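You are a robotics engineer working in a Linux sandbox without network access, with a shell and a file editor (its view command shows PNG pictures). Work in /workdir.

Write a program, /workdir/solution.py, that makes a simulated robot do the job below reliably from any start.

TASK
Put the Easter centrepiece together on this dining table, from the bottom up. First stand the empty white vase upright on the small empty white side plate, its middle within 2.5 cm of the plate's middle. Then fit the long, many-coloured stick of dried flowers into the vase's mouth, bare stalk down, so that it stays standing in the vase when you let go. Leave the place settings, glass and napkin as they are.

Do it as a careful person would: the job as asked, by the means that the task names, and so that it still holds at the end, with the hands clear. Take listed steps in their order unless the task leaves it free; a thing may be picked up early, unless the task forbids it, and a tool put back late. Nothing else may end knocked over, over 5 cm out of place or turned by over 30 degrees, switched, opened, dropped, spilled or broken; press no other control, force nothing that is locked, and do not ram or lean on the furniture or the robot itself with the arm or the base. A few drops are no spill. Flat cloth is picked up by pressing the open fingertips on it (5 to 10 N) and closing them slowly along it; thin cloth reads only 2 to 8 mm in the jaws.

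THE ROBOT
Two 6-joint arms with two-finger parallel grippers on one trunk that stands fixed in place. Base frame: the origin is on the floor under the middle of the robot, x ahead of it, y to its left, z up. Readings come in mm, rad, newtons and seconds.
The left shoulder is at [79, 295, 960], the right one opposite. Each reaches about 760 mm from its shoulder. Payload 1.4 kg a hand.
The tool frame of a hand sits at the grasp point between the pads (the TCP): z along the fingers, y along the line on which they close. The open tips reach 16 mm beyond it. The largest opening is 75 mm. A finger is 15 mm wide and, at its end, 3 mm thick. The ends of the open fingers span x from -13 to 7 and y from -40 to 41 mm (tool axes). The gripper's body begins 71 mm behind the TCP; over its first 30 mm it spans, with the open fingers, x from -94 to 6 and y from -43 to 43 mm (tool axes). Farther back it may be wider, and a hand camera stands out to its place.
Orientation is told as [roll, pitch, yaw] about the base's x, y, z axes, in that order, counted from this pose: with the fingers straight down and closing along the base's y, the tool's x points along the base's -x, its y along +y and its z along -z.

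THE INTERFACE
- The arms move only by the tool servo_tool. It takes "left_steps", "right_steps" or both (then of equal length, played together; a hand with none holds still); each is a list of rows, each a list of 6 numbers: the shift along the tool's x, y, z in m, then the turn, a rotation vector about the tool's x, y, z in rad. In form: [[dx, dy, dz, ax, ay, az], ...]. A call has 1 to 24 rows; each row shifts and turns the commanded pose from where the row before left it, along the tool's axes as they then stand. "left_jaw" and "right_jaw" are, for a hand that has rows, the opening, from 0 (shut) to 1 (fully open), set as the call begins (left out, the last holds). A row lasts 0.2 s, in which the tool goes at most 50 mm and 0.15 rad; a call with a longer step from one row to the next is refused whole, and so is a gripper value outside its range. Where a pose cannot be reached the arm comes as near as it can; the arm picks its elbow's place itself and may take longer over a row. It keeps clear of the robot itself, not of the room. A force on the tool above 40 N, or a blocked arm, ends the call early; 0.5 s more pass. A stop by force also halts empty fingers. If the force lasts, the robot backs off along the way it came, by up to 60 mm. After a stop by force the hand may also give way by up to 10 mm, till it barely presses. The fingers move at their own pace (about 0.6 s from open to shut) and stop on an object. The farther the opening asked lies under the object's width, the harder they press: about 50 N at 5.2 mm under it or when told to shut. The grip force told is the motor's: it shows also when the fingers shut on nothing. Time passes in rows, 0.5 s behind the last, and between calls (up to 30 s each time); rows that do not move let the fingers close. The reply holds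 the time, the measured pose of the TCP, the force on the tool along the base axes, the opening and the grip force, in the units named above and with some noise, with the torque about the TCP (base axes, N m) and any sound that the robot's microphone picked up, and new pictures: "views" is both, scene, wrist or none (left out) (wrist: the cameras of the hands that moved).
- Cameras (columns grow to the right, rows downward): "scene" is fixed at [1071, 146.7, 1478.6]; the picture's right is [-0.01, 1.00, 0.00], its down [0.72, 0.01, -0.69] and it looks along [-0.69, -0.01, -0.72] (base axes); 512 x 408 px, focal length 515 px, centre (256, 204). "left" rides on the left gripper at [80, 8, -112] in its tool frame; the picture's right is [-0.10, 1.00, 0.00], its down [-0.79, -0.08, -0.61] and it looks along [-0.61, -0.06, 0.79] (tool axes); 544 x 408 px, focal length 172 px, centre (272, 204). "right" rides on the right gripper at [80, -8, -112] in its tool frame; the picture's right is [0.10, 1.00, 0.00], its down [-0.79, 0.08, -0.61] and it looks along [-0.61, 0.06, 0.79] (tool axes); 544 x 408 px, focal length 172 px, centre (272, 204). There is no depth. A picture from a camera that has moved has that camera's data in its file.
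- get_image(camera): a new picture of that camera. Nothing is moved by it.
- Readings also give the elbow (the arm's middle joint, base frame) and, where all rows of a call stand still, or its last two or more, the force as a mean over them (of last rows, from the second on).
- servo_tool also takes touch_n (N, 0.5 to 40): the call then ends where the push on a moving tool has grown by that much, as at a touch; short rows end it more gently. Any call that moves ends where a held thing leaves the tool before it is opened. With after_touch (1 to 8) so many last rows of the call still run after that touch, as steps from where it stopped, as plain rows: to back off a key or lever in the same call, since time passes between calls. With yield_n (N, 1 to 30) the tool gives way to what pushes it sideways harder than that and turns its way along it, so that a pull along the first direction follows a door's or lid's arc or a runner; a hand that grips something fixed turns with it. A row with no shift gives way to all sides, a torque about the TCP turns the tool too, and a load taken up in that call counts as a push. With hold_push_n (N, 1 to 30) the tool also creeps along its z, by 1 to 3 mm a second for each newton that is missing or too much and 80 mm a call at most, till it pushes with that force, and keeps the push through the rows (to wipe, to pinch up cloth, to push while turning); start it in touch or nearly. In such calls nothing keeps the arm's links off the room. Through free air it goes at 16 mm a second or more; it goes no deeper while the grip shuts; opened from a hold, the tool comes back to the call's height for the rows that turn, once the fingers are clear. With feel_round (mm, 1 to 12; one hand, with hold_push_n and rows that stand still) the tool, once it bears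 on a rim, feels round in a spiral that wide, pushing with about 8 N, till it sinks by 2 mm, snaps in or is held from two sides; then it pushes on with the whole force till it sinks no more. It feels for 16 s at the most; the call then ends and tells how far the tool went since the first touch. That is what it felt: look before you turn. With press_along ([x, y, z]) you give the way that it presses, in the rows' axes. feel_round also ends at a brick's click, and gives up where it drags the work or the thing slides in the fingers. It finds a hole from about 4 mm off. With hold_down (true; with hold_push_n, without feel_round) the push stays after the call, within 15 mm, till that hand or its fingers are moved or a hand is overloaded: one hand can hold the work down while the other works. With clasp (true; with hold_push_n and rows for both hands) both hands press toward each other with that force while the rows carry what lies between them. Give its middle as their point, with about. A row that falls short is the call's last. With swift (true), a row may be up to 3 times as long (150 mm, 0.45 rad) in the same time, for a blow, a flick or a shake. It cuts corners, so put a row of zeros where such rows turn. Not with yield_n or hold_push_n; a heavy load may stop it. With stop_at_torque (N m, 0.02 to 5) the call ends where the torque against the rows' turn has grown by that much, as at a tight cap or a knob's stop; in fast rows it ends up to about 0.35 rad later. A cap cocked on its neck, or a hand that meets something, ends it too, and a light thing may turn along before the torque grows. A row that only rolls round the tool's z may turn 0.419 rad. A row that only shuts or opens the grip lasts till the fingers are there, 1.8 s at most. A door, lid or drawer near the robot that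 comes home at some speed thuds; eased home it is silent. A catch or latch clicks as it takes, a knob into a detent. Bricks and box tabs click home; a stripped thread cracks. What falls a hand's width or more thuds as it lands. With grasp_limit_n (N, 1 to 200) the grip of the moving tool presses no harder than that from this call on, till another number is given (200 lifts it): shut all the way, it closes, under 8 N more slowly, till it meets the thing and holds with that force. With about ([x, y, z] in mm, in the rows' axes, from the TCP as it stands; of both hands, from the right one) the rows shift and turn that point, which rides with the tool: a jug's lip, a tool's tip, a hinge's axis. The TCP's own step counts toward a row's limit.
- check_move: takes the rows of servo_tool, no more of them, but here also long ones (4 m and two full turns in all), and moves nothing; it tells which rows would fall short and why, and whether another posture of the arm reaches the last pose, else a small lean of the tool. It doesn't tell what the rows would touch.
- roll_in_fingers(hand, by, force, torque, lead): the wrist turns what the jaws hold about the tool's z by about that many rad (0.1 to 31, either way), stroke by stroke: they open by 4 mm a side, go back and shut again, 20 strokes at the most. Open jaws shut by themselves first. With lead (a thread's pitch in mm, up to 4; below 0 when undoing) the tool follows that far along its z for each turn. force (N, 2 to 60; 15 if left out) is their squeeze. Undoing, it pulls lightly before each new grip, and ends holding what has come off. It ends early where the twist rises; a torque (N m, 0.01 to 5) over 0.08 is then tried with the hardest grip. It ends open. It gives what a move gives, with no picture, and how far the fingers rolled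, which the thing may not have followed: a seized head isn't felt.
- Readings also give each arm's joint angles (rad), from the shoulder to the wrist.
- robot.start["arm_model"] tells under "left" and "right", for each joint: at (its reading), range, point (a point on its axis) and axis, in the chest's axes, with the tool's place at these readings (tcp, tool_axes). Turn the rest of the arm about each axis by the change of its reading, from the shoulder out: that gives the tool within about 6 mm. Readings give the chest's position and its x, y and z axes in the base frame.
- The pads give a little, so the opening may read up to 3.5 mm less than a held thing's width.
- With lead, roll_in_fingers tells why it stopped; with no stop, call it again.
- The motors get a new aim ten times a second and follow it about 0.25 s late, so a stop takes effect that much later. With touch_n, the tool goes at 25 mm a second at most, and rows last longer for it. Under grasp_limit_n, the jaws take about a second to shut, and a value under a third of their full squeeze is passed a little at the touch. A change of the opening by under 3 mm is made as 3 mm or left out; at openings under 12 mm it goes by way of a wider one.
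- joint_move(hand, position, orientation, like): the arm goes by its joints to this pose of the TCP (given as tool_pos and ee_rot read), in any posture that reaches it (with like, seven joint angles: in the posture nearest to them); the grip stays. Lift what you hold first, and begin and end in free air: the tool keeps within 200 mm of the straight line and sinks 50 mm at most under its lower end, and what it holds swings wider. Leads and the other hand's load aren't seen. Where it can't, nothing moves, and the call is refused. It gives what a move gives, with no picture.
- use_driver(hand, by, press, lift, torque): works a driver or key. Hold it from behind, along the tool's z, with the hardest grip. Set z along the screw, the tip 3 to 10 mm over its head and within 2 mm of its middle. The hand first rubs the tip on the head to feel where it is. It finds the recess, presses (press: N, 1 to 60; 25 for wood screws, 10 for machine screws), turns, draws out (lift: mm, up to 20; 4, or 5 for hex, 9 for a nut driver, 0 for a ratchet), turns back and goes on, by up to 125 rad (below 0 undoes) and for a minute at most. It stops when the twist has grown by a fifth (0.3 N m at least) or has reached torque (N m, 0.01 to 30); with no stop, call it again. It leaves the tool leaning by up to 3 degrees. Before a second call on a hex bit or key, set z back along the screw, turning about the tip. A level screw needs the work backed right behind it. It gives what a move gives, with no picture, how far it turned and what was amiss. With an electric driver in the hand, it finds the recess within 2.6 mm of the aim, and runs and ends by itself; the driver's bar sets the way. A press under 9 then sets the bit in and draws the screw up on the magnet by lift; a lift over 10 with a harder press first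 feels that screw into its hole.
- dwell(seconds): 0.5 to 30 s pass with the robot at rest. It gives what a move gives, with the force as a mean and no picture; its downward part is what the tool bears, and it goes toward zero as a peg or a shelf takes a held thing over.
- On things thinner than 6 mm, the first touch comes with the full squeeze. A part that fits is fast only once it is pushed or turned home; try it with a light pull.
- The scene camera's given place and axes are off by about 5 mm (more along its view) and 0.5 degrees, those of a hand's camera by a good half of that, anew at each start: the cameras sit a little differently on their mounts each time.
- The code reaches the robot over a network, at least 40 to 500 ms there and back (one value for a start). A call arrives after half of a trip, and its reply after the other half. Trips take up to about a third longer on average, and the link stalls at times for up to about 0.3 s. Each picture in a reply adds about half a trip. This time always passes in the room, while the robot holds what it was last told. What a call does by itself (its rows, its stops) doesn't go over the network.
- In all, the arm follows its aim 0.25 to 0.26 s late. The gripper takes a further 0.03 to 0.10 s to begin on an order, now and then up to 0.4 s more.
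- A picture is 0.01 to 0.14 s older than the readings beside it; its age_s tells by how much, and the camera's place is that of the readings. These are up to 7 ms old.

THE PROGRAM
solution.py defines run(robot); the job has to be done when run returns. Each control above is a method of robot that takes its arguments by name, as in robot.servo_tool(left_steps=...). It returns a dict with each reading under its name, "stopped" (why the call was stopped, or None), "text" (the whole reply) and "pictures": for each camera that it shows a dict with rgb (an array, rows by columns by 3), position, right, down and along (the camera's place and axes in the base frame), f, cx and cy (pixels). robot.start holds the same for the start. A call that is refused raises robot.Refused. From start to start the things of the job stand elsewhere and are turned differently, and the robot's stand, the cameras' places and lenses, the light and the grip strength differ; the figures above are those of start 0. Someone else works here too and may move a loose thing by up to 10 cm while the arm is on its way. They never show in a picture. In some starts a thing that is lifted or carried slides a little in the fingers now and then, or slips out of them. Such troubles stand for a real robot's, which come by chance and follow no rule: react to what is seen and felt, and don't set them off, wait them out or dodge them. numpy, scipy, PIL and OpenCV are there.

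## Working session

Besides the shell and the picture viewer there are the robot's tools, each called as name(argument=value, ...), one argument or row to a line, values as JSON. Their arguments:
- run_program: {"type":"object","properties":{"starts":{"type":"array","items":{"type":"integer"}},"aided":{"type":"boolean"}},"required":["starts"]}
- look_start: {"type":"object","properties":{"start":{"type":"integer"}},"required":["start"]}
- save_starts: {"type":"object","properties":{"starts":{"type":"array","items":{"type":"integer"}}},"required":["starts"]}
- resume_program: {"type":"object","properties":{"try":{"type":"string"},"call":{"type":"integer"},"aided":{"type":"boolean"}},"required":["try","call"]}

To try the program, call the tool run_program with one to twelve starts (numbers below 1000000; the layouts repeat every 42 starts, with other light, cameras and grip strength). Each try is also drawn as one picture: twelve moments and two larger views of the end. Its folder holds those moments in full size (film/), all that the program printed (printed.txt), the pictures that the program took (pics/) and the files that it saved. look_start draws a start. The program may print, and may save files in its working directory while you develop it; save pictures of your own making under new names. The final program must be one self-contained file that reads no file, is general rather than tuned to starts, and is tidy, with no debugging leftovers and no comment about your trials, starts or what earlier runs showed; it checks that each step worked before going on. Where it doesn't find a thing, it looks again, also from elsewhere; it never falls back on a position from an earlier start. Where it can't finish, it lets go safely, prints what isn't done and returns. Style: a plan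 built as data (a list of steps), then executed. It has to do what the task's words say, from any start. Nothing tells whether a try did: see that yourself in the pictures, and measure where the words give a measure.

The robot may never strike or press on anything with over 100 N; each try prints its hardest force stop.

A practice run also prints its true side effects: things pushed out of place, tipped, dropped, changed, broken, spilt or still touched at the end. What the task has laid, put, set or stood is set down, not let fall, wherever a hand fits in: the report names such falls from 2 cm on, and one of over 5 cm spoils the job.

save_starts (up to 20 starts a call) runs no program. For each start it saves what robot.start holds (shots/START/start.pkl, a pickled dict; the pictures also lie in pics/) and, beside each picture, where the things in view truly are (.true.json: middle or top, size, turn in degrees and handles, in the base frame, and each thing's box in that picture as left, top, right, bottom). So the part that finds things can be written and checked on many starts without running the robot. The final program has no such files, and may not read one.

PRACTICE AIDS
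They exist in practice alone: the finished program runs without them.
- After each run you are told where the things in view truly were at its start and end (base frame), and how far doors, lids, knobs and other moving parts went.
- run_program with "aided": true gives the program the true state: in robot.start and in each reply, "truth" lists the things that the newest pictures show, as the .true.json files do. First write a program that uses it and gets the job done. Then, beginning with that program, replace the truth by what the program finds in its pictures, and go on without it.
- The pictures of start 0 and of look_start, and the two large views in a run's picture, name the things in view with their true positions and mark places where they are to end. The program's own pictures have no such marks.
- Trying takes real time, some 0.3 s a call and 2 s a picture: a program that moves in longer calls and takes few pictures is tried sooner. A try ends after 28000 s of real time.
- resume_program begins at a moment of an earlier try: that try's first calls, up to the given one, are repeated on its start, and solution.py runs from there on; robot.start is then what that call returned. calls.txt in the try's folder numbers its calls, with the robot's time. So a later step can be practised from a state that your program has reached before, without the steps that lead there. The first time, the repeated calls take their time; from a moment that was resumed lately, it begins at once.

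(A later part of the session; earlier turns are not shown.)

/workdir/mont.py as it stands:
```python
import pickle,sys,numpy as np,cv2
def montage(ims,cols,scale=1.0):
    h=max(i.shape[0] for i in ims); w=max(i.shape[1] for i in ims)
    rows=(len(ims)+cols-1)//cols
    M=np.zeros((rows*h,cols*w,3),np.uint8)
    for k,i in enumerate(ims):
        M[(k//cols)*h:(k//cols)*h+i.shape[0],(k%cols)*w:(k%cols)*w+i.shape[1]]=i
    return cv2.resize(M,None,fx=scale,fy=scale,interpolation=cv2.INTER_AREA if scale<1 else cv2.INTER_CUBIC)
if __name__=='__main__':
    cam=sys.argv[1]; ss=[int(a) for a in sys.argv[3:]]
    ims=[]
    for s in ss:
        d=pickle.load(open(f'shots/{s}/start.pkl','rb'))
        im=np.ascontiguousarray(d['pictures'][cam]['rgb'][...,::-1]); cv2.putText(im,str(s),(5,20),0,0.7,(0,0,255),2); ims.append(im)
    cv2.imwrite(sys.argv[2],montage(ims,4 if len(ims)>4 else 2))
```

View /workdir/v/a.png

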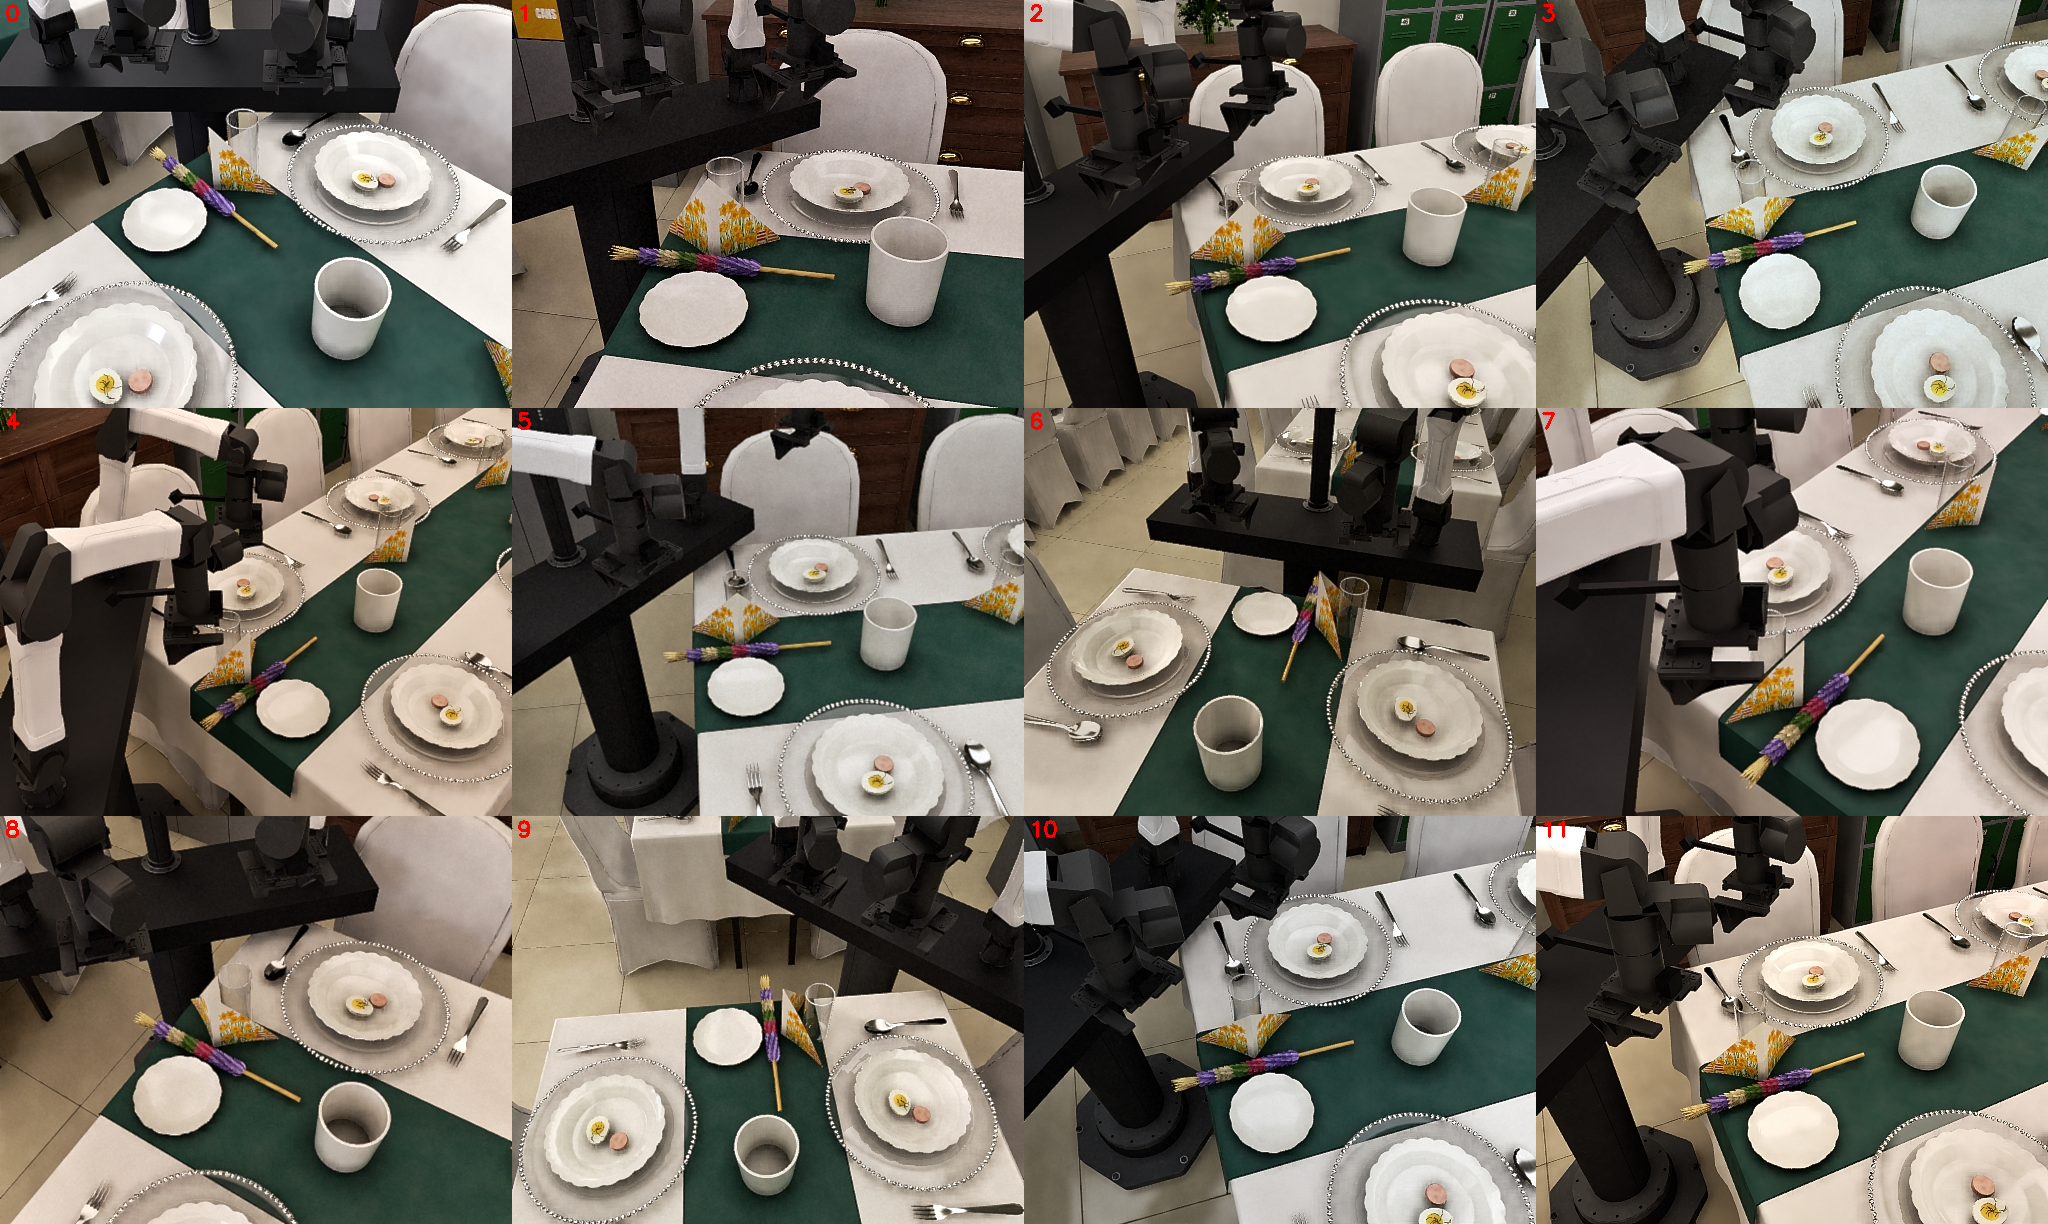

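View /workdir/v/c.png

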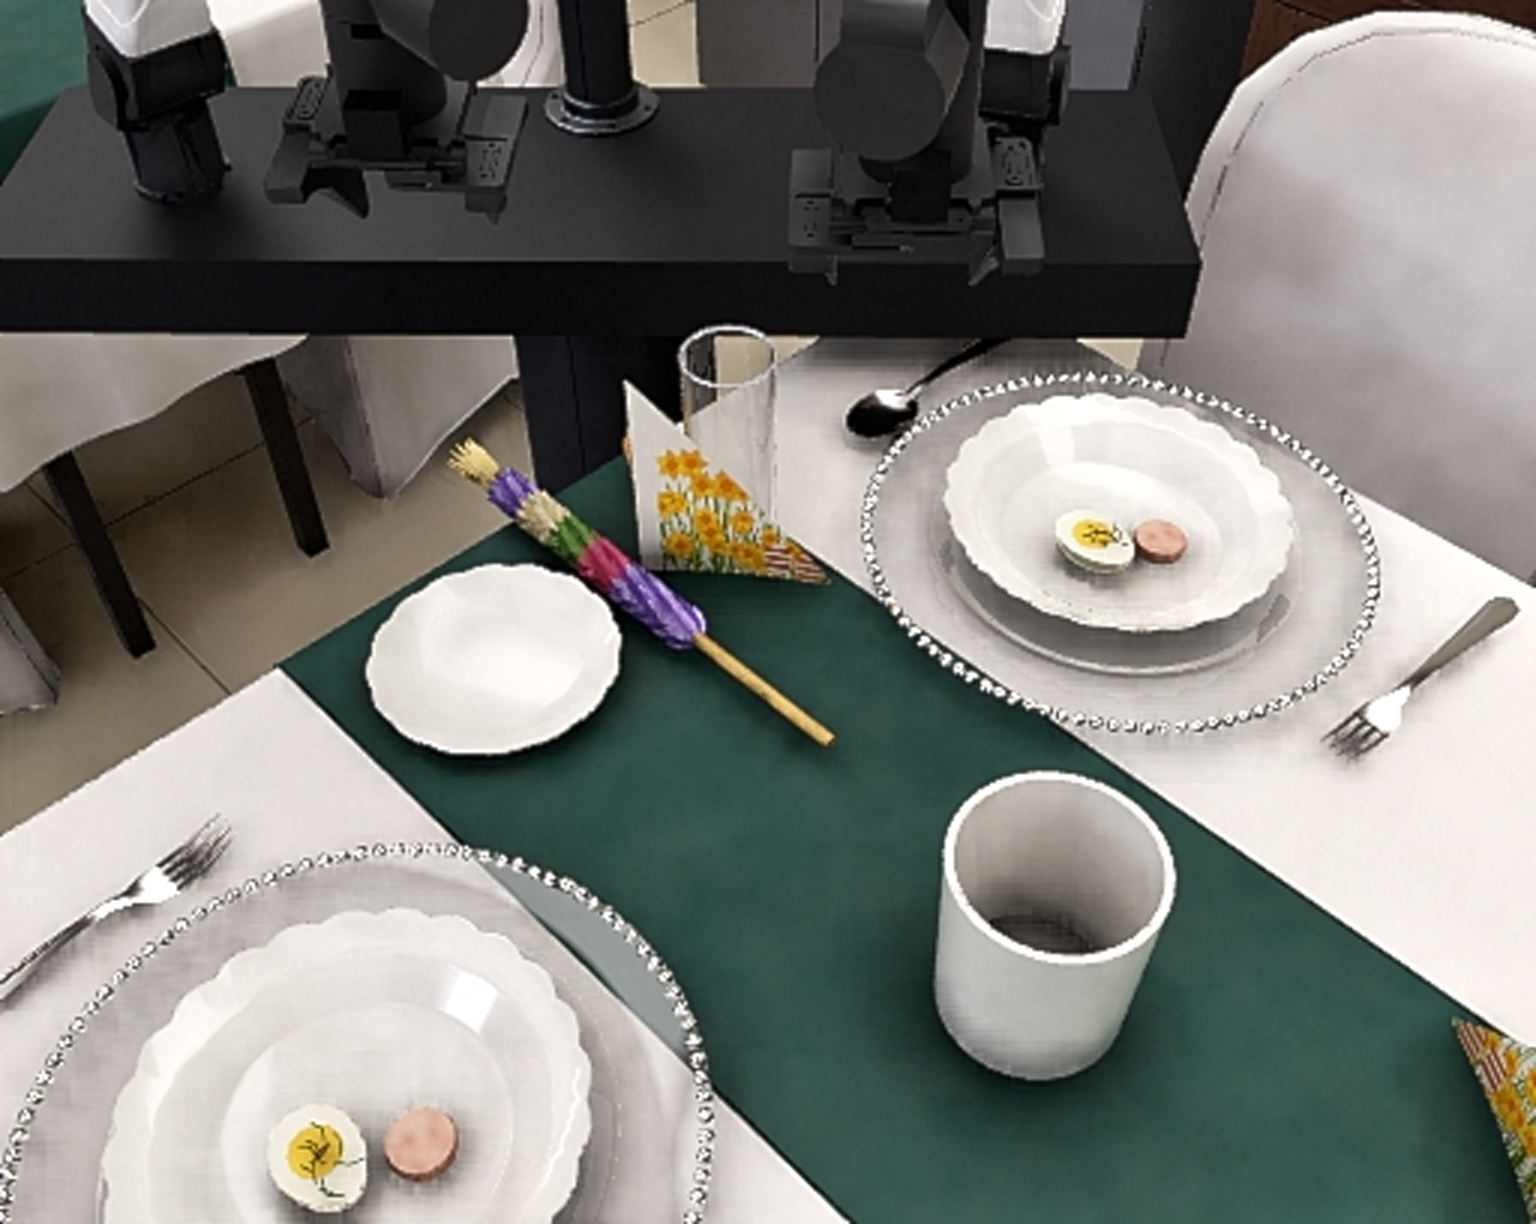

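```bash
cd /workdir; python3 -c "
import pickle,cv2,numpy as np
from mont import montage
ims=[]
for s in (1,30):
  d=pickle.load(open(f'shots/{s}/start.pkl','rb'))
  for c in ('left','right'): ims.append(d['pictures'][c]['rgb'][...,::-1])
cv2.imwrite('v/c.png',montage(ims,2,1.5))
for s in range(0,60,4):
  d=pickle.load(open(f'shots/{s}/start.pkl','rb'))
  print(s,d['left_tool_pos'],d['left_ee_rot'],d['right_tool_pos'],d['right_ee_rot'],[round(d['pictures'][c]['f']) for c in ('scene','left','right')],d['pictures']['scene']['rgb'].shape,d['pictures']['left']['rgb'].shape)
"
```

```text
0 [335.1, 210.7, 977.9] [0.005, -0.005, 0.0] [267.8, -57.6, 978.4] [0.002, -0.009, 0.003] [515, 172, 172] (408, 512, 3) (408, 544, 3)
4 [333.2, 215.7, 979.2] [0.002, -0.014, 0.0] [262.8, -76.2, 978.0] [-0.004, -0.005, 0.003] [560, 172, 172] (408, 512, 3) (408, 544, 3)
8 [288.0, 167.7, 1026.8] [-0.005, 0.002, 0.0] [315.3, -111.8, 978.3] [-0.003, -0.009, 0.004] [498, 172, 172] (408, 512, 3) (408, 544, 3)
12 [234.5, 492.7, 977.4] [0.014, 0.003, 0.0] [316.7, -108.8, 978.3] [0.0, -0.01, 0.002] [453, 172, 172] (408, 512, 3) (408, 544, 3)
16 [232.6, 494.1, 998.5] [0.012, 0.002, 0.001] [267.3, -58.9, 978.2] [0.002, -0.007, 0.002] [512, 172, 172] (408, 512, 3) (408, 544, 3)
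20 [339.0, 205.4, 977.4] [0.009, -0.005, 0.002] [265.9, -61.8, 1001.3] [0.002, -0.003, 0.0] [560, 172, 172] (408, 512, 3) (408, 544, 3)
24 [344.8, 249.5, 1005.8] [-0.009, -0.005, 0.0] [266.7, -58.5, 978.0] [-0.002, -0.004, 0.002] [490, 172, 172] (408, 512, 3) (408, 544, 3)
28 [325.0, 267.2, 978.2] [-0.007, 0.0, 0.002] [268.1, -54.7, 978.0] [0.0, -0.007, 0.002] [501, 172, 172] (408, 512, 3) (408, 544, 3)
32 [302.8, 250.4, 978.2] [0.005, 0.009, 0.0] [268.2, -53.0, 978.0] [0.001, -0.005, 0.001] [406, 172, 172] (408, 512, 3) (408, 544, 3)
36 [337.2, 205.8, 978.0] [0.002, -0.003, -0.002] [262.5, -77.2, 977.6] [-0.004, -0.003, 0.003] [504, 172, 172] (408, 512, 3) (408, 544, 3)
40 [245.5, 482.7, 977.2] [0.012, 0.003, 0.002] [264.1, -70.4, 978.4] [0.003, -0.006, 0.003] [514, 172, 172] (408, 512, 3) (408, 544, 3)
44 [322.5, 223.1, 979.3] [-0.005, 0.009, -0.002] [266.2, -59.9, 999.8] [-0.005, 0.0, 0.002] [498, 172, 172] (408, 512, 3) (408, 544, 3)
48 [263.4, 83.1, 1016.5] [-0.035, -0.03, 0.0] [309.8, -119.4, 978.4] [0.009, 0.004, 0.004] [398, 172, 172] (408, 512, 3) (408, 544, 3)
52 [228.0, 498.4, 996.8] [0.012, 0.002, 0.002] [268.7, -40.6, 978.3] [0.007, 0.003, 0.005] [540, 172, 172] (408, 512, 3) (408, 544, 3)
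56 [278.0, 183.8, 1008.4] [-0.01, 0.0, 0.0] [256.0, -90.5, 1019.4] [0.005, 0.003, 0.003] [560, 172, 172] (408, 512, 3) (408, 544, 3)
```

View /workdir/v/c.png

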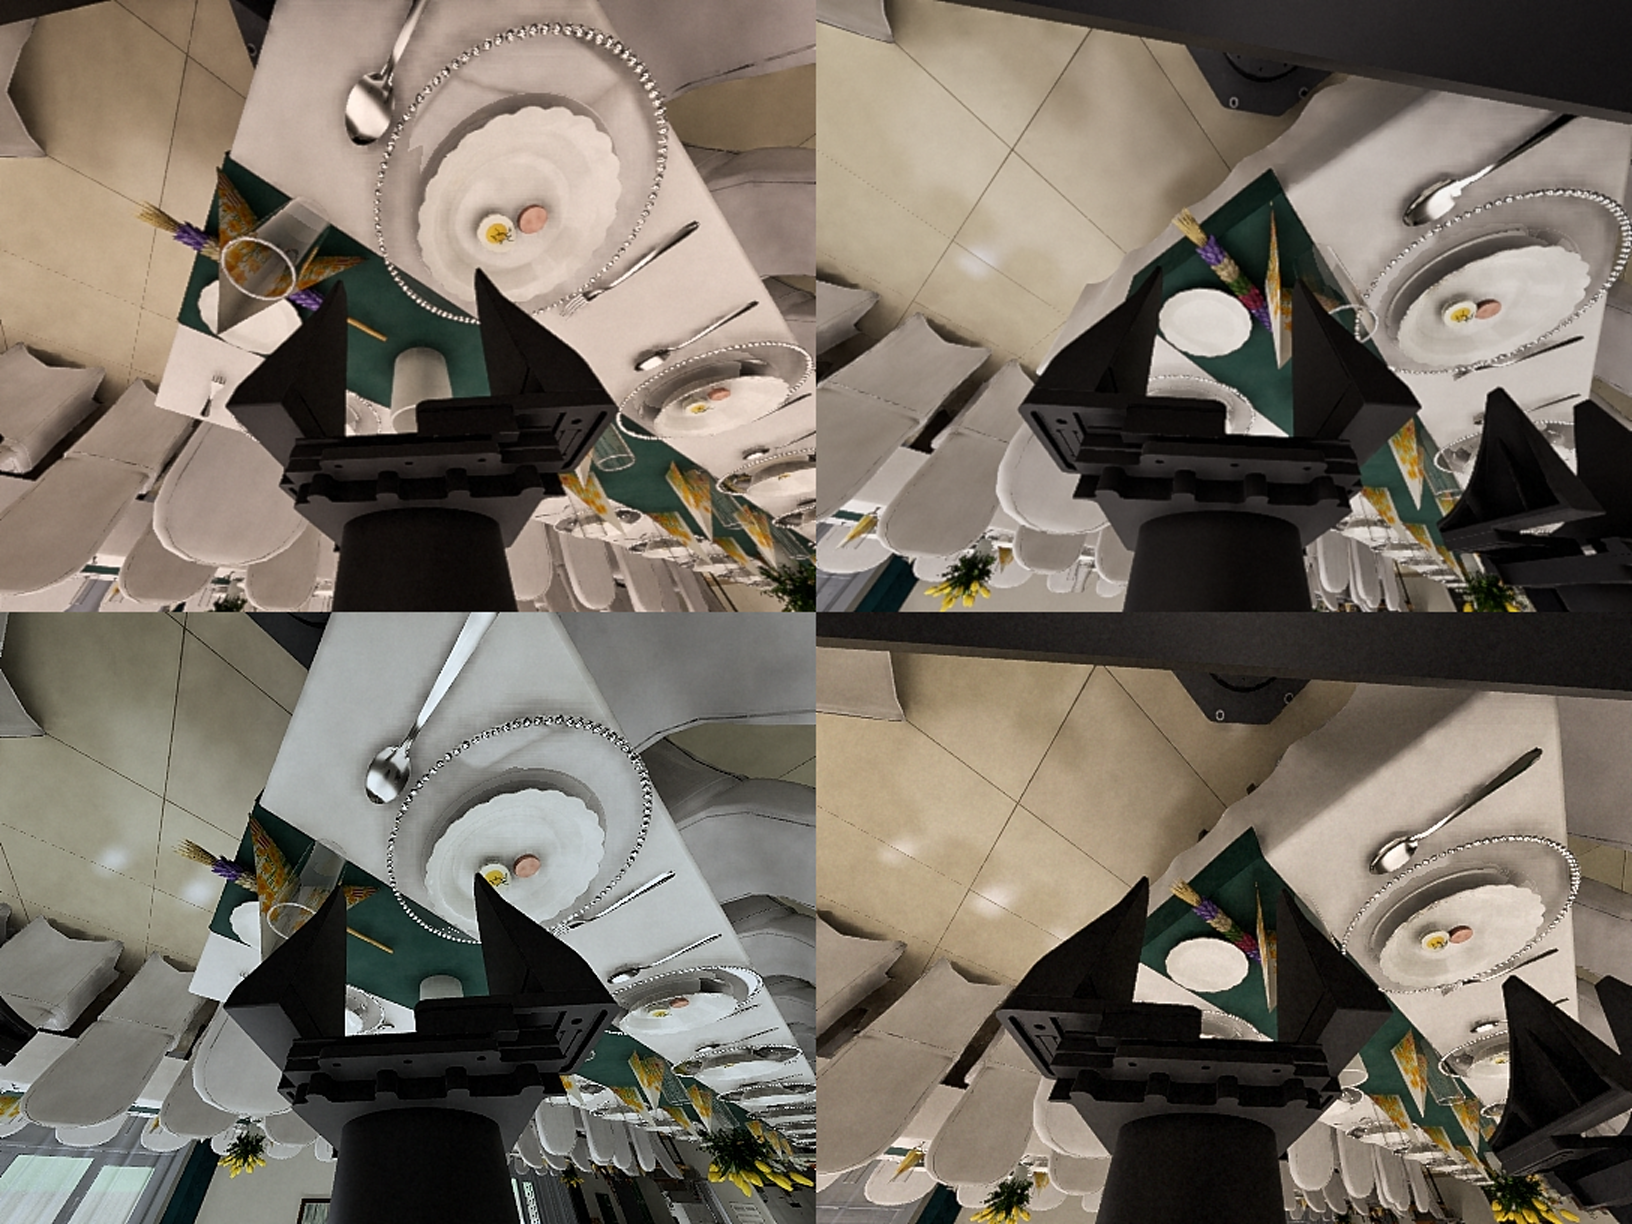

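```bash
cd /workdir; cat > kin.py <<'E'
import numpy as np,pickle
from scipy.spatial.transform import Rotation as Rot
from scipy.optimize import least_squares
R0=np.diag([-1.,1,-1])
class Arm:
    def __init__(s,m,chest=np.array([0,0,960.])):
        s.idx=[0,1,3,4,5,6]
        s.at=np.array(m['at'])[s.idx]; s.rng=np.array(m['range'])[s.idx]
        s.pt=np.array(m['point'])[s.idx]+chest; s.ax=np.array(m['axis'])[s.idx]; s.ax/=np.linalg.norm(s.ax,axis=1)[:,None]
        s.tcp=np.array(m['tcp'])+chest; s.R=Rot.from_matrix(np.array(m['tool_axes']).T).as_matrix()
    def fk(s,q,pts=False):
        R=np.eye(3);t=np.zeros(3);P=[]
        for i in range(6):
            P.append(R@s.pt[i]+t)
            Ri=Rot.from_rotvec(s.ax[i]*(q[i]-s.at[i])).as_matrix()
            t=t+R@(s.pt[i]-Ri@s.pt[i]);R=R@Ri
        if pts: return R@s.tcp+t,R@s.R,np.array(P)
        return R@s.tcp+t,R@s.R
    def ik(s,p,R,q0=None):
        def f(q):
            a,b=s.fk(q); return np.r_[a-p,200*Rot.from_matrix(b@R.T).as_rotvec()]
        q0=s.at if q0 is None else q0
        r=least_squares(f,np.clip(q0,s.rng[:,0]+1e-3,s.rng[:,1]-1e-3),bounds=(s.rng[:,0],s.rng[:,1]),max_nfev=60)
        return r.x,np.linalg.norm(r.fun)
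def rpy(r,p,y): return Rot.from_euler('xyz',[r,p,y]).as_matrix()@R0
d=pickle.load(open('/workdir/shots/0/start.pkl','rb'))
L=Arm(d['arm_model']['left']);Rr=Arm(d['arm_model']['right'])
if __name__=='__main__':
    np.set_printoptions(precision=2,suppress=True,linewidth=150)
    for s in (12,48):
        e=pickle.load(open(f'shots/{s}/start.pkl','rb'))
        p,R=L.fk(np.array(e['left_joint angles'])[L.idx]); print(p,e['left_tool_pos'],Rot.from_matrix(R@R0.T).as_euler('xyz'),e['left_ee_rot'])
    for z in (780,865):
      for tilt in (0,10,20,30,40,50,60,70,80,90):
        best=None;q=L.at
        for r in range(300,800,5):
            q2,e=L.ik(np.array([60+r,300,z]),rpy(0,-np.radians(tilt),0),q)
            if e<1: best=(r,q2);q=q2
        print(z,tilt,best)
E
python3 kin.py
```

```text
[234.54 492.88 977.43] [234.5, 492.7, 977.4] [0.01 0.   0.  ] [0.014, 0.003, 0.0]
[ 263.46   83.28 1016.  ] [263.4, 83.1, 1016.5] [-0.03 -0.03  0.  ] [-0.035, -0.03, 0.0]
780 0 (490, array([0.  , 1.45, 0.24, 1.44, 1.57, 0.  ]))
780 10 (530, array([0.  , 1.4 , 0.34, 1.23, 1.57, 0.  ]))
780 20 (575, array([0.  , 1.45, 0.24, 1.1 , 1.57, 0.  ]))
780 30 (615, array([0.  , 1.42, 0.35, 0.85, 1.57, 0.  ]))
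780 40 (655, array([0.  , 1.45, 0.36, 0.63, 1.57, 0.  ]))
780 50 (690, array([0.  , 1.47, 0.42, 0.38, 1.57, 0.  ]))
780 60 (720, array([0.  , 1.53, 0.41, 0.15, 1.57, 0.  ]))
780 70 (745, array([ 0.  ,  1.68,  0.24, -0.  ,  1.57,  0.  ]))
780 80 (755, array([ 0.  ,  1.68,  0.39, -0.33,  1.57,  0.  ]))
780 90 (755, array([ 0.  ,  1.73,  0.46, -0.62,  1.57,  0.  ]))
865 0 (470, array([0.  , 1.21, 0.4 , 1.54, 1.57, 0.  ]))
865 10 (510, array([0.  , 1.18, 0.44, 1.35, 1.57, 0.  ]))
865 20 (555, array([0.  , 1.22, 0.37, 1.2 , 1.57, 0.  ]))
865 30 (600, array([0.  , 1.27, 0.31, 1.04, 1.57, 0.  ]))
865 40 (645, array([0.  , 1.34, 0.24, 0.86, 1.57, 0.  ]))
865 50 (685, array([0.  , 1.39, 0.24, 0.63, 1.57, 0.  ]))
865 60 (715, array([0.  , 1.33, 0.47, 0.29, 1.57, 0.  ]))
865 70 (745, array([0.  , 1.45, 0.38, 0.09, 1.57, 0.  ]))
865 80 (765, array([ 0.  ,  1.57,  0.28, -0.11,  1.57,  0.  ]))
865 90 (770, array([ 0.  ,  1.55,  0.49, -0.47,  1.57,  0.  ]))
```

```bash
cd /workdir; cat > devlib.py <<'E'
import numpy as np,pickle
from scipy.spatial.transform import Rotation as Rot
np.set_printoptions(precision=1,suppress=True,linewidth=170)
R0=np.diag([-1.,1,-1])
def rpy(r,p,y): return Rot.from_euler('xyz',[r,p,y]).as_matrix()@R0
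def deg(r,p,y): return rpy(*np.radians([r,p,y]))
class H:
    def __init__(s,robot,side):
        s.robot=robot;s.side=side;s.last=robot.start;s.p,s.R=s.meas();s.log=[]
    def meas(s,r=None):
        r=r or s.last
        return np.array(r[s.side+'_tool_pos']),rpy(*r[s.side+'_ee_rot'])
    def rows(s,p,R,step=30,rstep=0.12):
        rv=Rot.from_matrix(s.R.T@R).as_rotvec(); n=max(1,int(np.ceil(max(np.linalg.norm(p-s.p)/step,np.linalg.norm(rv)/rstep))))
        out=[];Rc=s.R
        for i in range(n):
            out.append(list(Rc.T@(p-s.p)/n/1000)+list(rv/n));Rc=Rc@Rot.from_rotvec(rv/n).as_matrix()
        return [[float(x) for x in r] for r in out]
    def go(s,p,R=None,jaw=None,views=None,step=30,rstep=0.12,still=0,tag='',**kw):
        p=np.array(p,float);R=s.R if R is None else R
        rows=s.rows(p,R,step,rstep)+[[0.]*6]*still
        while rows:
            a=dict(kw);a[s.side+'_steps']=rows[:24];rows=rows[24:]
            if jaw is not None:a[s.side+'_jaw']=jaw
            if views and not rows:a['views']=views
            r=s.robot.servo_tool(**a)
            if r['stopped']:break
        s.last=r;s.p,s.R=p,R
        s.report(tag)
        return r
    def report(s,tag=''):
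        r=s.last;mp,mR=s.meas()
        print(f"{tag} t={r['clock']:.1f} cmd{s.p} err{mp-s.p} rot{np.degrees(Rot.from_matrix(mR@s.R.T).as_rotvec())} F{r[s.side+'_contact_force']} w={r[s.side+'_width']} g={r[s.side+'_finger_force']} stop={r['stopped']}")
        s.log.append((tag,s.p.copy(),s.R.copy(),r))
    def sync(s): s.p,s.R=s.meas()
E
cat > solution.py <<'E'
import sys; sys.path.insert(0,'/workdir')
from devlib import *
def run(robot):
    L=H(robot,'left');R=H(robot,'right')
    r=L.go([400,260,1000],deg(0,0,0),tag='a')
    print(r['text'])
    for i in range(3): L.go(L.p,tag='still')
    L.go([400,330,930],deg(0,0,90),views='both',tag='side')
    L.go([400,330,930],deg(0,0,90),jaw=0,still=4,views='both',tag='shut')
    L.go([400,330,930],deg(0,-20,0),jaw=0,still=1,views='both',tag='front')
    L.go([560,280,1000],deg(0,-45,-3),jaw=1,views='both',tag='pre1')
    L.go([660,230,960],deg(0,-45,-3),jaw=1,views='both',tag='pre2')
    L.go([665,223,910],deg(0,-45,-3),jaw=0.5,views='both',tag='pre3')
    for i in range(2): L.go(L.p,tag='still')
    L.go([600,230,1000],deg(0,-45,-3),jaw=1,tag='up')
    r=L.go([450,70,1000],deg(0,-10,-30),jaw=1,views='both',tag='over')
    print(r.get('truth'))
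    print(robot.check_move(left_steps=[[0,0,-0.1,0,0,0],[-0.5,0,0,0,0,0]]))
    pickle.dump(L.log,open('log.pkl','wb'))
E
```

```text
(no output)
```

run_program(
  starts=[0],
  aided=true,
)

```text
start 0: the program ran to its end; ended at 28 s after 15 calls; force stops 0; side effects: none; picture: runs/004_start0/film.png
truly, at the start (base frame, mm): vase middle [671.0, 272.0, 820.0], turned 140.0 degrees; side plate middle [453.0, -28.0, 768.0], turned 135.0 degrees; dried flower palm middle [394.0, 47.0, 775.0], turned -135.0 degrees; tall glass middle [317.0, 111.0, 828.0], turned 135.0 degrees; folded daffodil napkin middle [338.0, 80.0, 837.0], turned -133.0 degrees; boiled egg half middle [360.0, 344.0, 777.0], turned 39.0 degrees; soup plate middle [346.0, 357.0, 784.0], turned 126.0 degrees; soup spoon middle [171.0, 258.0, 766.0], turned -42.0 degrees; glass charger plate middle [346.0, 361.0, 770.0], turned -154.0 degrees; sausage slice middle [351.0, 388.0, 773.0], turned 135.0 degrees; fork middle [455.0, 534.0, 766.0], turned -48.0 degrees; fork middle [647.0, -226.0, 766.0], turned 137.0 degrees
truly, at the end (base frame, mm): vase middle [671.0, 272.0, 820.0], turned 140.0 degrees; side plate middle [453.0, -28.0, 768.0], turned 135.0 degrees; dried flower palm middle [394.0, 47.0, 775.0], turned -135.0 degrees; folded daffodil napkin middle [338.0, 80.0, 837.0], turned -133.0 degrees; tall glass middle [317.0, 111.0, 828.0], turned 135.0 degrees; boiled egg half middle [360.0, 344.0, 777.0], turned 39.0 degrees; soup plate middle [346.0, 357.0, 784.0], turned 126.0 degrees; soup spoon middle [171.0, 258.0, 766.0], turned -42.0 degrees; glass charger plate middle [346.0, 361.0, 770.0], turned -154.0 degrees; sausage slice middle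 [759.0, -22.0, 773.0], turned 135.0 degrees; soup plate middle [758.0, -49.0, 784.0], turned -70.0 degrees; sausage slice middle [351.0, 388.0, 773.0], turned 135.0 degrees; glass charger plate middle [757.0, -50.0, 770.0], turned 118.0 degrees; boiled egg half middle [771.0, -65.0, 777.0], turned 43.0 degrees; fork middle [647.0, -226.0, 766.0], turned 137.0 degrees
w 1, 2 (row 1: joint 4 at its end (1 is at the shoulder); short by 96.0 mm and 0.0 rad; no clear posture reaches the last pose from here)', 'left hand would fall short': 'row 1, 2 (row 1: joint 4 at its end (1 is at the shoulder); short by 96.0 mm and 0.0 rad; no clear posture reaches the last pose from here)', 'truth': [{'name': 'vase', 'centre': [671.0, 272.0, 820.0], 'size': [104.0, 104.0, 120.0], 'yaw': 140.0, 'tilt': 0, 'foot_top_z': [760.0, 880.0]}, {'name': 'side plate', 'centre': [453.0, -28.0, 768.0], 'size': [152.0, 152.0, 17.0], 'yaw': 135.0, 'tilt': 0, 'foot_top_z': [760.0, 777.0]}, {'name': 'dried flower palm', 'centre': [394.0, 47.0, 775.0], 'size': [358.0, 32.0, 31.0], 'yaw': -135.0, 'tilt': 0, 'foot_top_z': [760.0, 791.0]}, {'name': 'folded daffodil napkin', 'centre': [338.0, 80.0, 837.0], 'size': [196.0, 76.0, 155.0], 'yaw': -133.0, 'tilt': 0, 'foot_top_z': [760.0, 915.0]}, {'name': 'tall glass', 'centre': [317.0, 111.0, 828.0], 'size': [61.0, 61.0, 135.0], 'yaw': 135.0, 'tilt': 0, 'foot_top_z': [760.0, 895.0]}, {'name': 'boiled egg half', 'centre': [360.0, 344.0, 777.0], 'size': [54.0, 41.0, 18.0], 'yaw': 39.0, 'tilt': 0, 'foot_top_z': [768.0, 786.0]}, {'name': 'soup plate', 'centre': [346.0, 357.0, 784.0], 'size': [216.0, 205.0, 40.0], 'yaw': 126.0, 'tilt': 0, 'foot_top_z': [764.0, 804.0]}, {'name': 'soup spoon', 'centre': [171.0, 258.0, 766.0], 'size': [195.0, 43.0, 13.0], 'yaw': -42.0,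 'tilt': 0, 'foot_top_z': [760.0, 773.0]}, {'name': 'glass charger plate', 'centre': [346.0, 361.0, 770.0], 'size': [334.0, 318.0, 21.0], 'yaw': -154.0, 'tilt': 0, 'foot_top_z': [760.0, 781.0]}, {'name': 'sausage slice', 'centre': [759.0, -22.0, 773.0], 'size': [35.0, 35.0, 10.0], 'yaw': 135.0, 'tilt': 0, 'foot_top_z': [768.0, 778.0]}, {'name': 'soup plate', 'centre': [758.0, -49.0, 784.0], 'size': [216.0, 205.0, 40.0], 'yaw': -70.0, 'tilt': 0, 'foot_top_z': [764.0, 804.0]}, {'name': 'sausage slice', 'centre': [351.0, 388.0, 773.0], 'size': [35.0, 35.0, 10.0], 'yaw': 135.0, 'tilt': 0, 'foot_top_z': [768.0, 778.0]}, {'name': 'glass charger plate', 'centre': [757.0, -50.0, 770.0], 'size': [334.0, 318.0, 21.0], 'yaw': 118.0, 'tilt': 0, 'foot_top_z': [760.0, 781.0]}, {'name': 'boiled egg half', 'centre': [771.0, -65.0, 777.0], 'size': [54.0, 41.0, 18.0], 'yaw': 43.0, 'tilt': 0, 'foot_top_z': [768.0, 786.0]}, {'name': 'fork', 'centre': [647.0, -226.0, 766.0], 'size': [195.0, 25.0, 12.0], 'yaw': 137.0, 'tilt': 0, 'foot_top_z': [760.0, 772.0]}], 'pictures': {}}
```

```bash
cd /workdir/runs/004_start0; ls . pics; cut -c1-220 printed.txt; cat calls.txt | cut -c1-200 | head -20
```

```text
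.:
calls.txt
film
film.png
log.pkl
pics
printed.txt
solution.py

pics:
000_left.json
000_left.png
000_right.json
000_right.png
000_scene.json
000_scene.png
005_left.json
005_left.png
005_scene.json
005_scene.png
006_left.json
006_left.png
006_scene.json
006_scene.png
007_left.json
007_left.png
007_scene.json
007_scene.png
008_left.json
008_left.png
008_scene.json
008_scene.png
009_left.json
009_left.png
009_scene.json
009_scene.png
010_left.json
010_left.png
010_scene.json
010_scene.png
014_left.json
014_left.png
014_scene.json
014_scene.png
a t=1.3 cmd[ 400.  260. 1000.] err[-3.3 -1.   1.1] rot[ 0.1 -0.1  0.2] F[-6.9, 0.0, -3.2] w=74.9 g=0.2 stop=None
clock: 1.3
left_tool_pos: [396.7, 259.0, 1001.1]
left_ee_rot: [0.002, -0.002, 0.003]
left_contact_force: [-6.9, 0.0, -3.2]
left_wrist_torque: [0.06, -0.07, 0.05]
left_width: 74.9
left_finger_force: 0.2
left_joint angles: [0.108, 0.447, 0.0, 1.192, 1.501, 1.573, 0.112]
left_elbow: [193.2, 285.9, 1198.1]
right_tool_pos: [267.9, -57.6, 978.4]
right_ee_rot: [0.0, -0.009, 0.003]
right_contact_force: [0.4, -0.7, 1.1]
right_wrist_torque: [0.04, 0.04, 0.0]
right_width: 74.9
right_finger_force: 0.1
right_joint angles: [0.77, 0.291, 0.0, 1.496, 1.347, 1.576, 0.766]
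right_elbow: [129.1, -233.0, 1212.9]
left joints allow a turn about the tool's z of: [2.269, -1.92]
chest position: [0.1, 0.1, 960.0]
chest axes: [[1.0, 0.0, 0.0], [0.0, 1.0, 0.0], [0.0, 0.0, 1.0]]
still t=2.3 cmd[ 400.  260. 1000.] err[-2.8 -0.7  1.3] rot[ 0.1 -0.2  0.3] F[-5.9, 0.2, -2.1] w=74.9 g=0.1 stop=None
still t=3.4 cmd[ 400.  260. 1000.] err[-2.8 -0.7  1.3] rot[ 0.1 -0.2  0.3] F[-5.7, 0.9, -1.5] w=74.9 g=0.1 stop=None
still t=4.3 cmd[ 400.  260. 1000.] err[-2.8 -0.7  1.3] rot[ 0.1 -0.2  0.3] F[-4.9, 0.3, -1.8] w=74.9 g=0.0 stop=None
side t=8.0 cmd[400. 330. 930.] err[-0.3 -0.8 -1.9] rot[ 0.1  0.5 -0.3] F[5.7, 0.8, 0.5] w=74.9 g=0.1 stop=None
shut t=10.5 cmd[400. 330. 930.] err[-0.3 -1.2 -2.2] rot[ 0.1  0.6 -0.3] F[1.1, -0.1, -0.3] w=0.0 g=38.4 stop=None
front t=14.6 cmd[400. 330. 930.] err[-0.9  1.8 -1.5] rot[0.2 0.7 0.7] F[2.4, 0.3, 0.2] w=0.0 g=38.6 stop=None
pre1 t=17.1 cmd[ 560.  280. 1000.] err[-5.   0.6  2. ] rot[ 0.2  0.5 -0. ] F[-7.9, 1.1, -2.7] w=74.9 g=0.0 stop=None
pre2 t=19.1 cmd[660. 230. 960.] err[-1.5  0.7  4.2] rot[ 0.1 -0.4 -0.2] F[-13.4, 2.6, -4.1] w=74.9 g=0.0 stop=None
pre3 t=20.6 cmd[665. 223. 910.] err[1.5 0.6 8.5] rot[-0.1 -0.5 -0.2] F[-0.6, -0.2, 2.2] w=37.8 g=0.0 stop=None
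still t=21.9 cmd[665. 223. 910.] err[1.5 0.7 8.7] rot[-0.1 -0.5 -0.2] F[0.4, 0.1, 1.5] w=37.8 g=0.1 stop=None
still t=22.9 cmd[665. 223. 910.] err[1.5 0.7 8.7] rot[-0.1 -0.5 -0.2] F[-0.2, 0.0, 0.9] w=37.8 g=0.0 stop=None
up t=24.5 cmd[ 600.  230. 1000.] err[ 4.   2.3 -4.7] rot[-0.  -0.  -0.2] F[8.7, -0.9, 2.1] w=74.9 g=0.1 stop=None
over t=27.0 cmd[ 450.   70. 1000.] err[12.5 13.9  2. ] rot[-1.  -3.7  2.5] F[-6.1, 4.0, -3.0] w=74.9 g=0.2 stop=None
[{'name': 'vase', 'centre': [671.0, 272.0, 820.0], 'size': [104.0, 104.0, 120.0], 'yaw': 140.0, 'tilt': 0, 'foot_top_z': [760.0, 880.0]}, {'name': 'side plate', 'centre': [453.0, -28.0, 768.0], 'size': [152.0, 152.0, 17.
{'stopped': None, 'text': 'left hand would fall short: row 1, 2 (row 1: joint 4 at its end (1 is at the shoulder); short by 96.0 mm and 0.0 rad; no clear posture reaches the last pose from here)', 'left hand would fall s
1 1.3 s servo_tool
2 2.3 s servo_tool
3 3.4 s servo_tool
4 4.3 s servo_tool
5 8.0 s servo_tool
6 10.5 s servo_tool
7 14.6 s servo_tool
8 17.1 s servo_tool
9 19.1 s servo_tool
10 20.6 s servo_tool
11 21.9 s servo_tool
12 22.9 s servo_tool
13 24.5 s servo_tool
14 27.0 s servo_tool
15 27.6 s check_move
```

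```bash
cd /workdir; cat > pv.py <<'E'
import sys,cv2,glob
from mont import montage
# usage: pv.py run cols scale name[:x0,y0,x1,y1] ...
run=glob.glob('runs/'+sys.argv[1]+'*')[0];cols=int(sys.argv[2]);sc=float(sys.argv[3]);ims=[]
for a in sys.argv[4:]:
    n,_,b=a.partition(':')
    im=cv2.imread(f'{run}/pics/{n}.png' if '/' not in n else f'{run}/{n}')
    if b:
        x0,y0,x1,y1=map(int,b.split(','));im=im[y0:y1,x0:x1].copy()
    cv2.putText(im,n,(2,12),0,0.4,(0,0,255),1);ims.append(im)
cv2.imwrite('v/c.png',montage(ims,cols,sc))
E
python3 pv.py 004 3 1 005_scene 006_scene 007_scene 008_left 009_left 010_left 010_scene 014_left 014_scene
```

```text
(no output)
```

View /workdir/v/c.png

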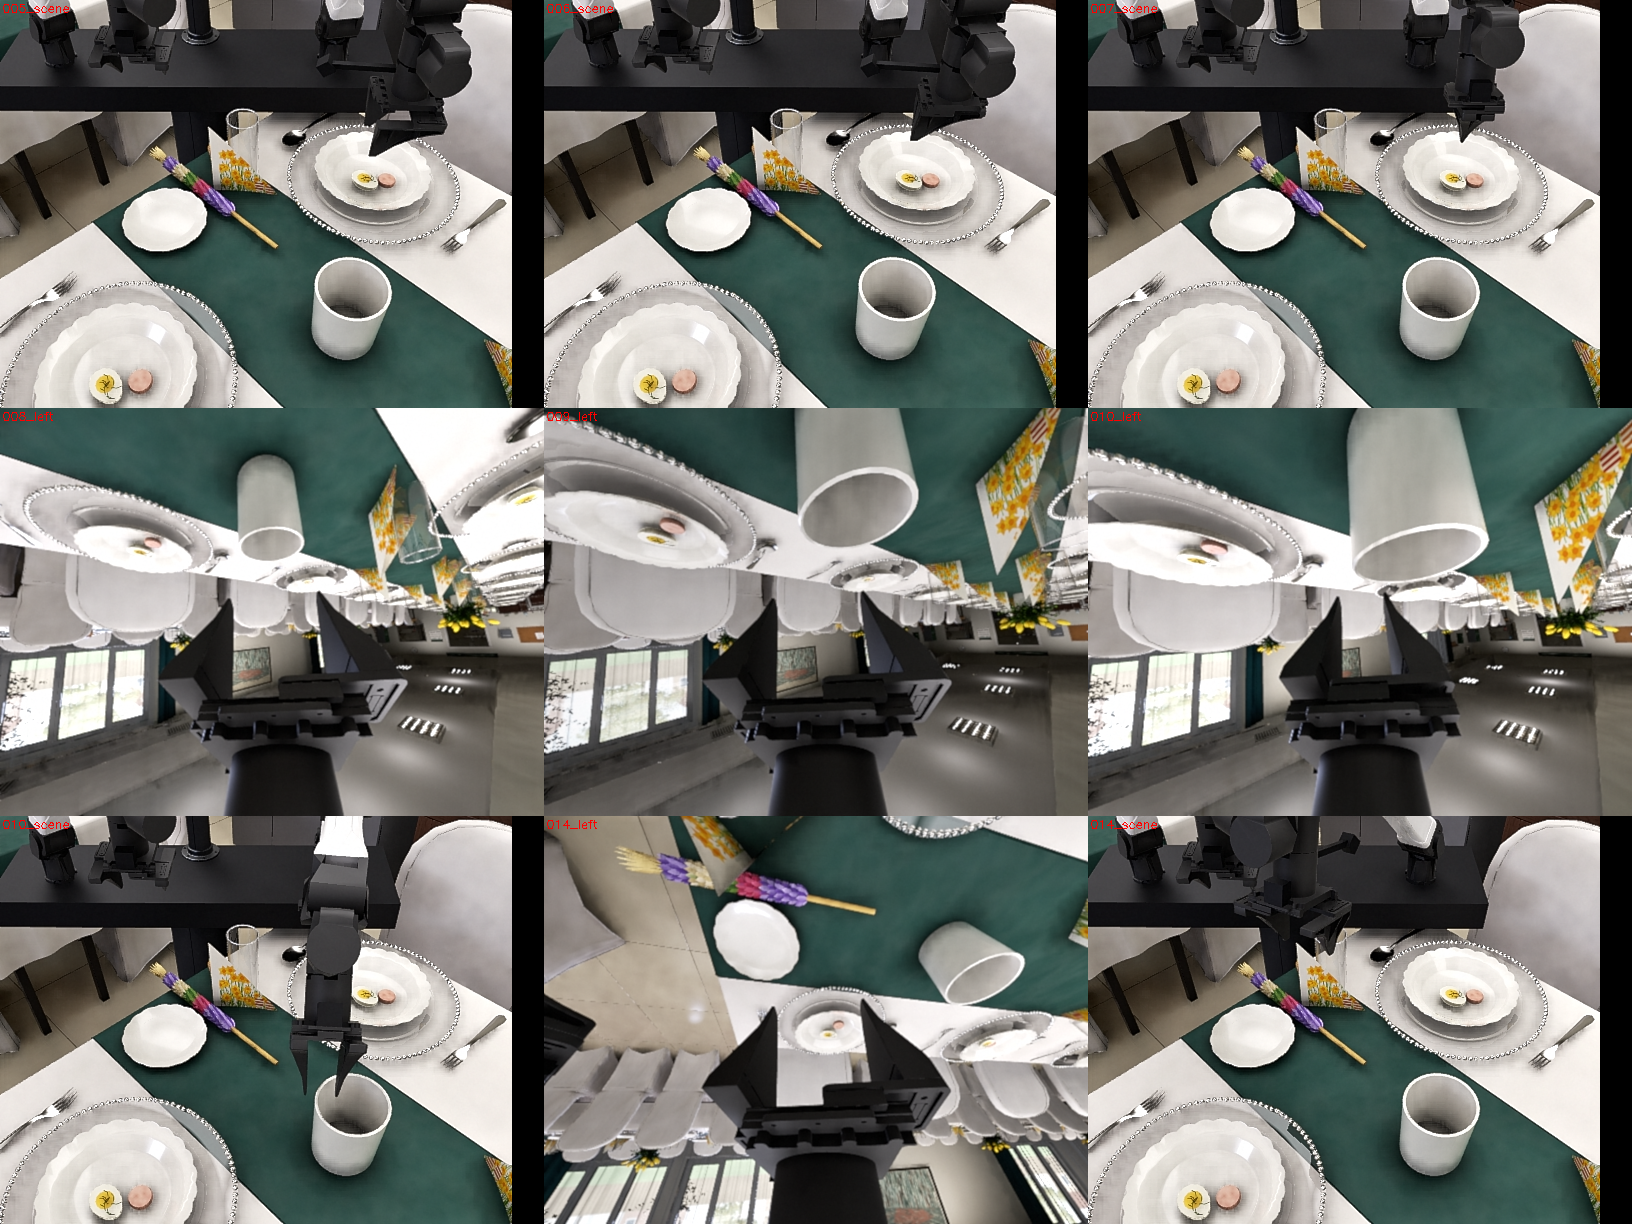

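```bash
cd /workdir; cat > t1.py <<'E'
from kin import *
np.set_printoptions(precision=2,suppress=True,linewidth=150)
cam=np.array([1071,146.7,1478.6])
def fr(z,y):
    z=np.array(z,float);z/=np.linalg.norm(z);y=np.array(y,float);y=y-z*(y@z);y/=np.linalg.norm(y);return np.c_[np.cross(y,z),y,z]
for p in ([520,20,980],[560,20,1000],[480,0,1000]):
  p=np.array(p,float);v=cam-(p+[0,80,0]);v/=np.linalg.norm(v)
  z=np.array([0,-1.,0]);z-=v*(z@v)
  for nm,R in (('side+',fr(z,v)),('side-',fr(z,-v)),('back',fr(z,np.cross(v,z))),('front',fr(z,-np.cross(v,z)))):
    q,e=L.ik(p,R,np.array([0,.8,1,0,2.5,0]));print(p,nm,q,round(e,1),np.degrees(Rot.from_matrix(R@R0.T).as_euler('xyz')))
E
python3 t1.py
```

```text
[520.  20. 980.] side+ [ 0.26  0.66  1.91 -1.14  0.31 -0.6 ] 0.0 [  93.6   -47.86 -180.  ]
[520.  20. 980.] side- [ 0.22  0.88  1.53 -0.52  0.24  2.06] 25.7 [-93.6   47.86   0.  ]
[520.  20. 980.] back [ 0.23  0.84  1.58 -1.    0.28  0.99] 0.0 [-93.25 -42.04   4.84]
[520.  20. 980.] front [ 0.27  0.88  1.9  -1.46  0.32 -2.06] 7.5 [  93.25   42.04 -175.16]
[ 560.   20. 1000.] side+ [ 0.24  0.73  1.69 -1.01  0.29 -0.6 ] 0.0 [ 93.82 -46.88 180.  ]
[ 560.   20. 1000.] side- [ 0.2   0.99  1.25 -0.35  0.22  2.06] 24.7 [-93.82  46.88   0.  ]
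[ 560.   20. 1000.] back [ 0.21  0.94  1.3  -0.85  0.26  0.99] 0.0 [-93.57 -43.01   5.22]
[ 560.   20. 1000.] front [ 0.25  0.92  1.7  -1.31  0.3  -2.06] 6.9 [  93.57   43.01 -174.78]
[ 480.    0. 1000.] side+ [ 0.34  0.51  2.07 -1.15  0.41 -0.55] 0.0 [ 95.01 -51.   180.  ]
[ 480.    0. 1000.] side- [ 0.27  0.72  1.72 -0.5   0.29  2.06] 36.4 [-95.01  51.     0.  ]
[ 480.    0. 1000.] back [ 0.29  0.7   1.78 -1.06  0.36  1.04] 0.0 [-94.05 -38.82   6.44]
[ 480.    0. 1000.] front [ 0.35  0.72  2.1  -1.45  0.42 -2.06] 5.6 [  94.05   38.82 -173.56]
```

```bash
cd /workdir; cat > solution.py <<'E'
import sys; sys.path.insert(0,'/workdir')
from devlib import *
def run(robot):
    L=H(robot,'left');R=H(robot,'right')
    R.go([250,-330,1000],deg(0,-10,0))
    L.go([520,200,1020],deg(0,-60,0),tag='a')
    L.go([560,20,1000],deg(93.8,-46.9,180),jaw=1,views='both',tag='side')
    L.go([560,20,1000],jaw=0.1,still=4,views='both',tag='side shut')
    L.go([560,20,1000],deg(-93.6,-43,5.2),jaw=0.1,views='both',tag='back shut')
    L.go([560,20,1000],jaw=1,still=4,views='both',tag='back')
    L.go([560,220,1000],deg(0,-45,-3),jaw=0.5,tag='pre1')
    L.go([655,223,910],deg(0,-45,-3),views='both',tag='pre3')
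    L.go([668,223,860],step=10,views='both',tag='in')
    L.go(L.p,jaw=0,still=5,views='both',tag='grip')
    L.go(L.p+[0,0,50],step=10,still=3,views='both',tag='lift')
    L.go(L.p+[-60,-60,0],step=15,still=3,views='both',tag='carry')
    print([t for t in L.last['truth'] if t['name']=='vase'])
    L.go(L.p+[0,0,-60],step=5,touch_n=4,views='both',tag='down')
    print(L.last['text'])
    L.sync()
    L.go(L.p,still=3,tag='still')
    L.go(L.p,jaw=0.5,still=4,views='both',tag='open')
    L.go(L.p+[-15,0,70],step=15,views='both',tag='up')
    pickle.dump(L.log,open('log.pkl','wb'))
E
```

```text
(no output)
```

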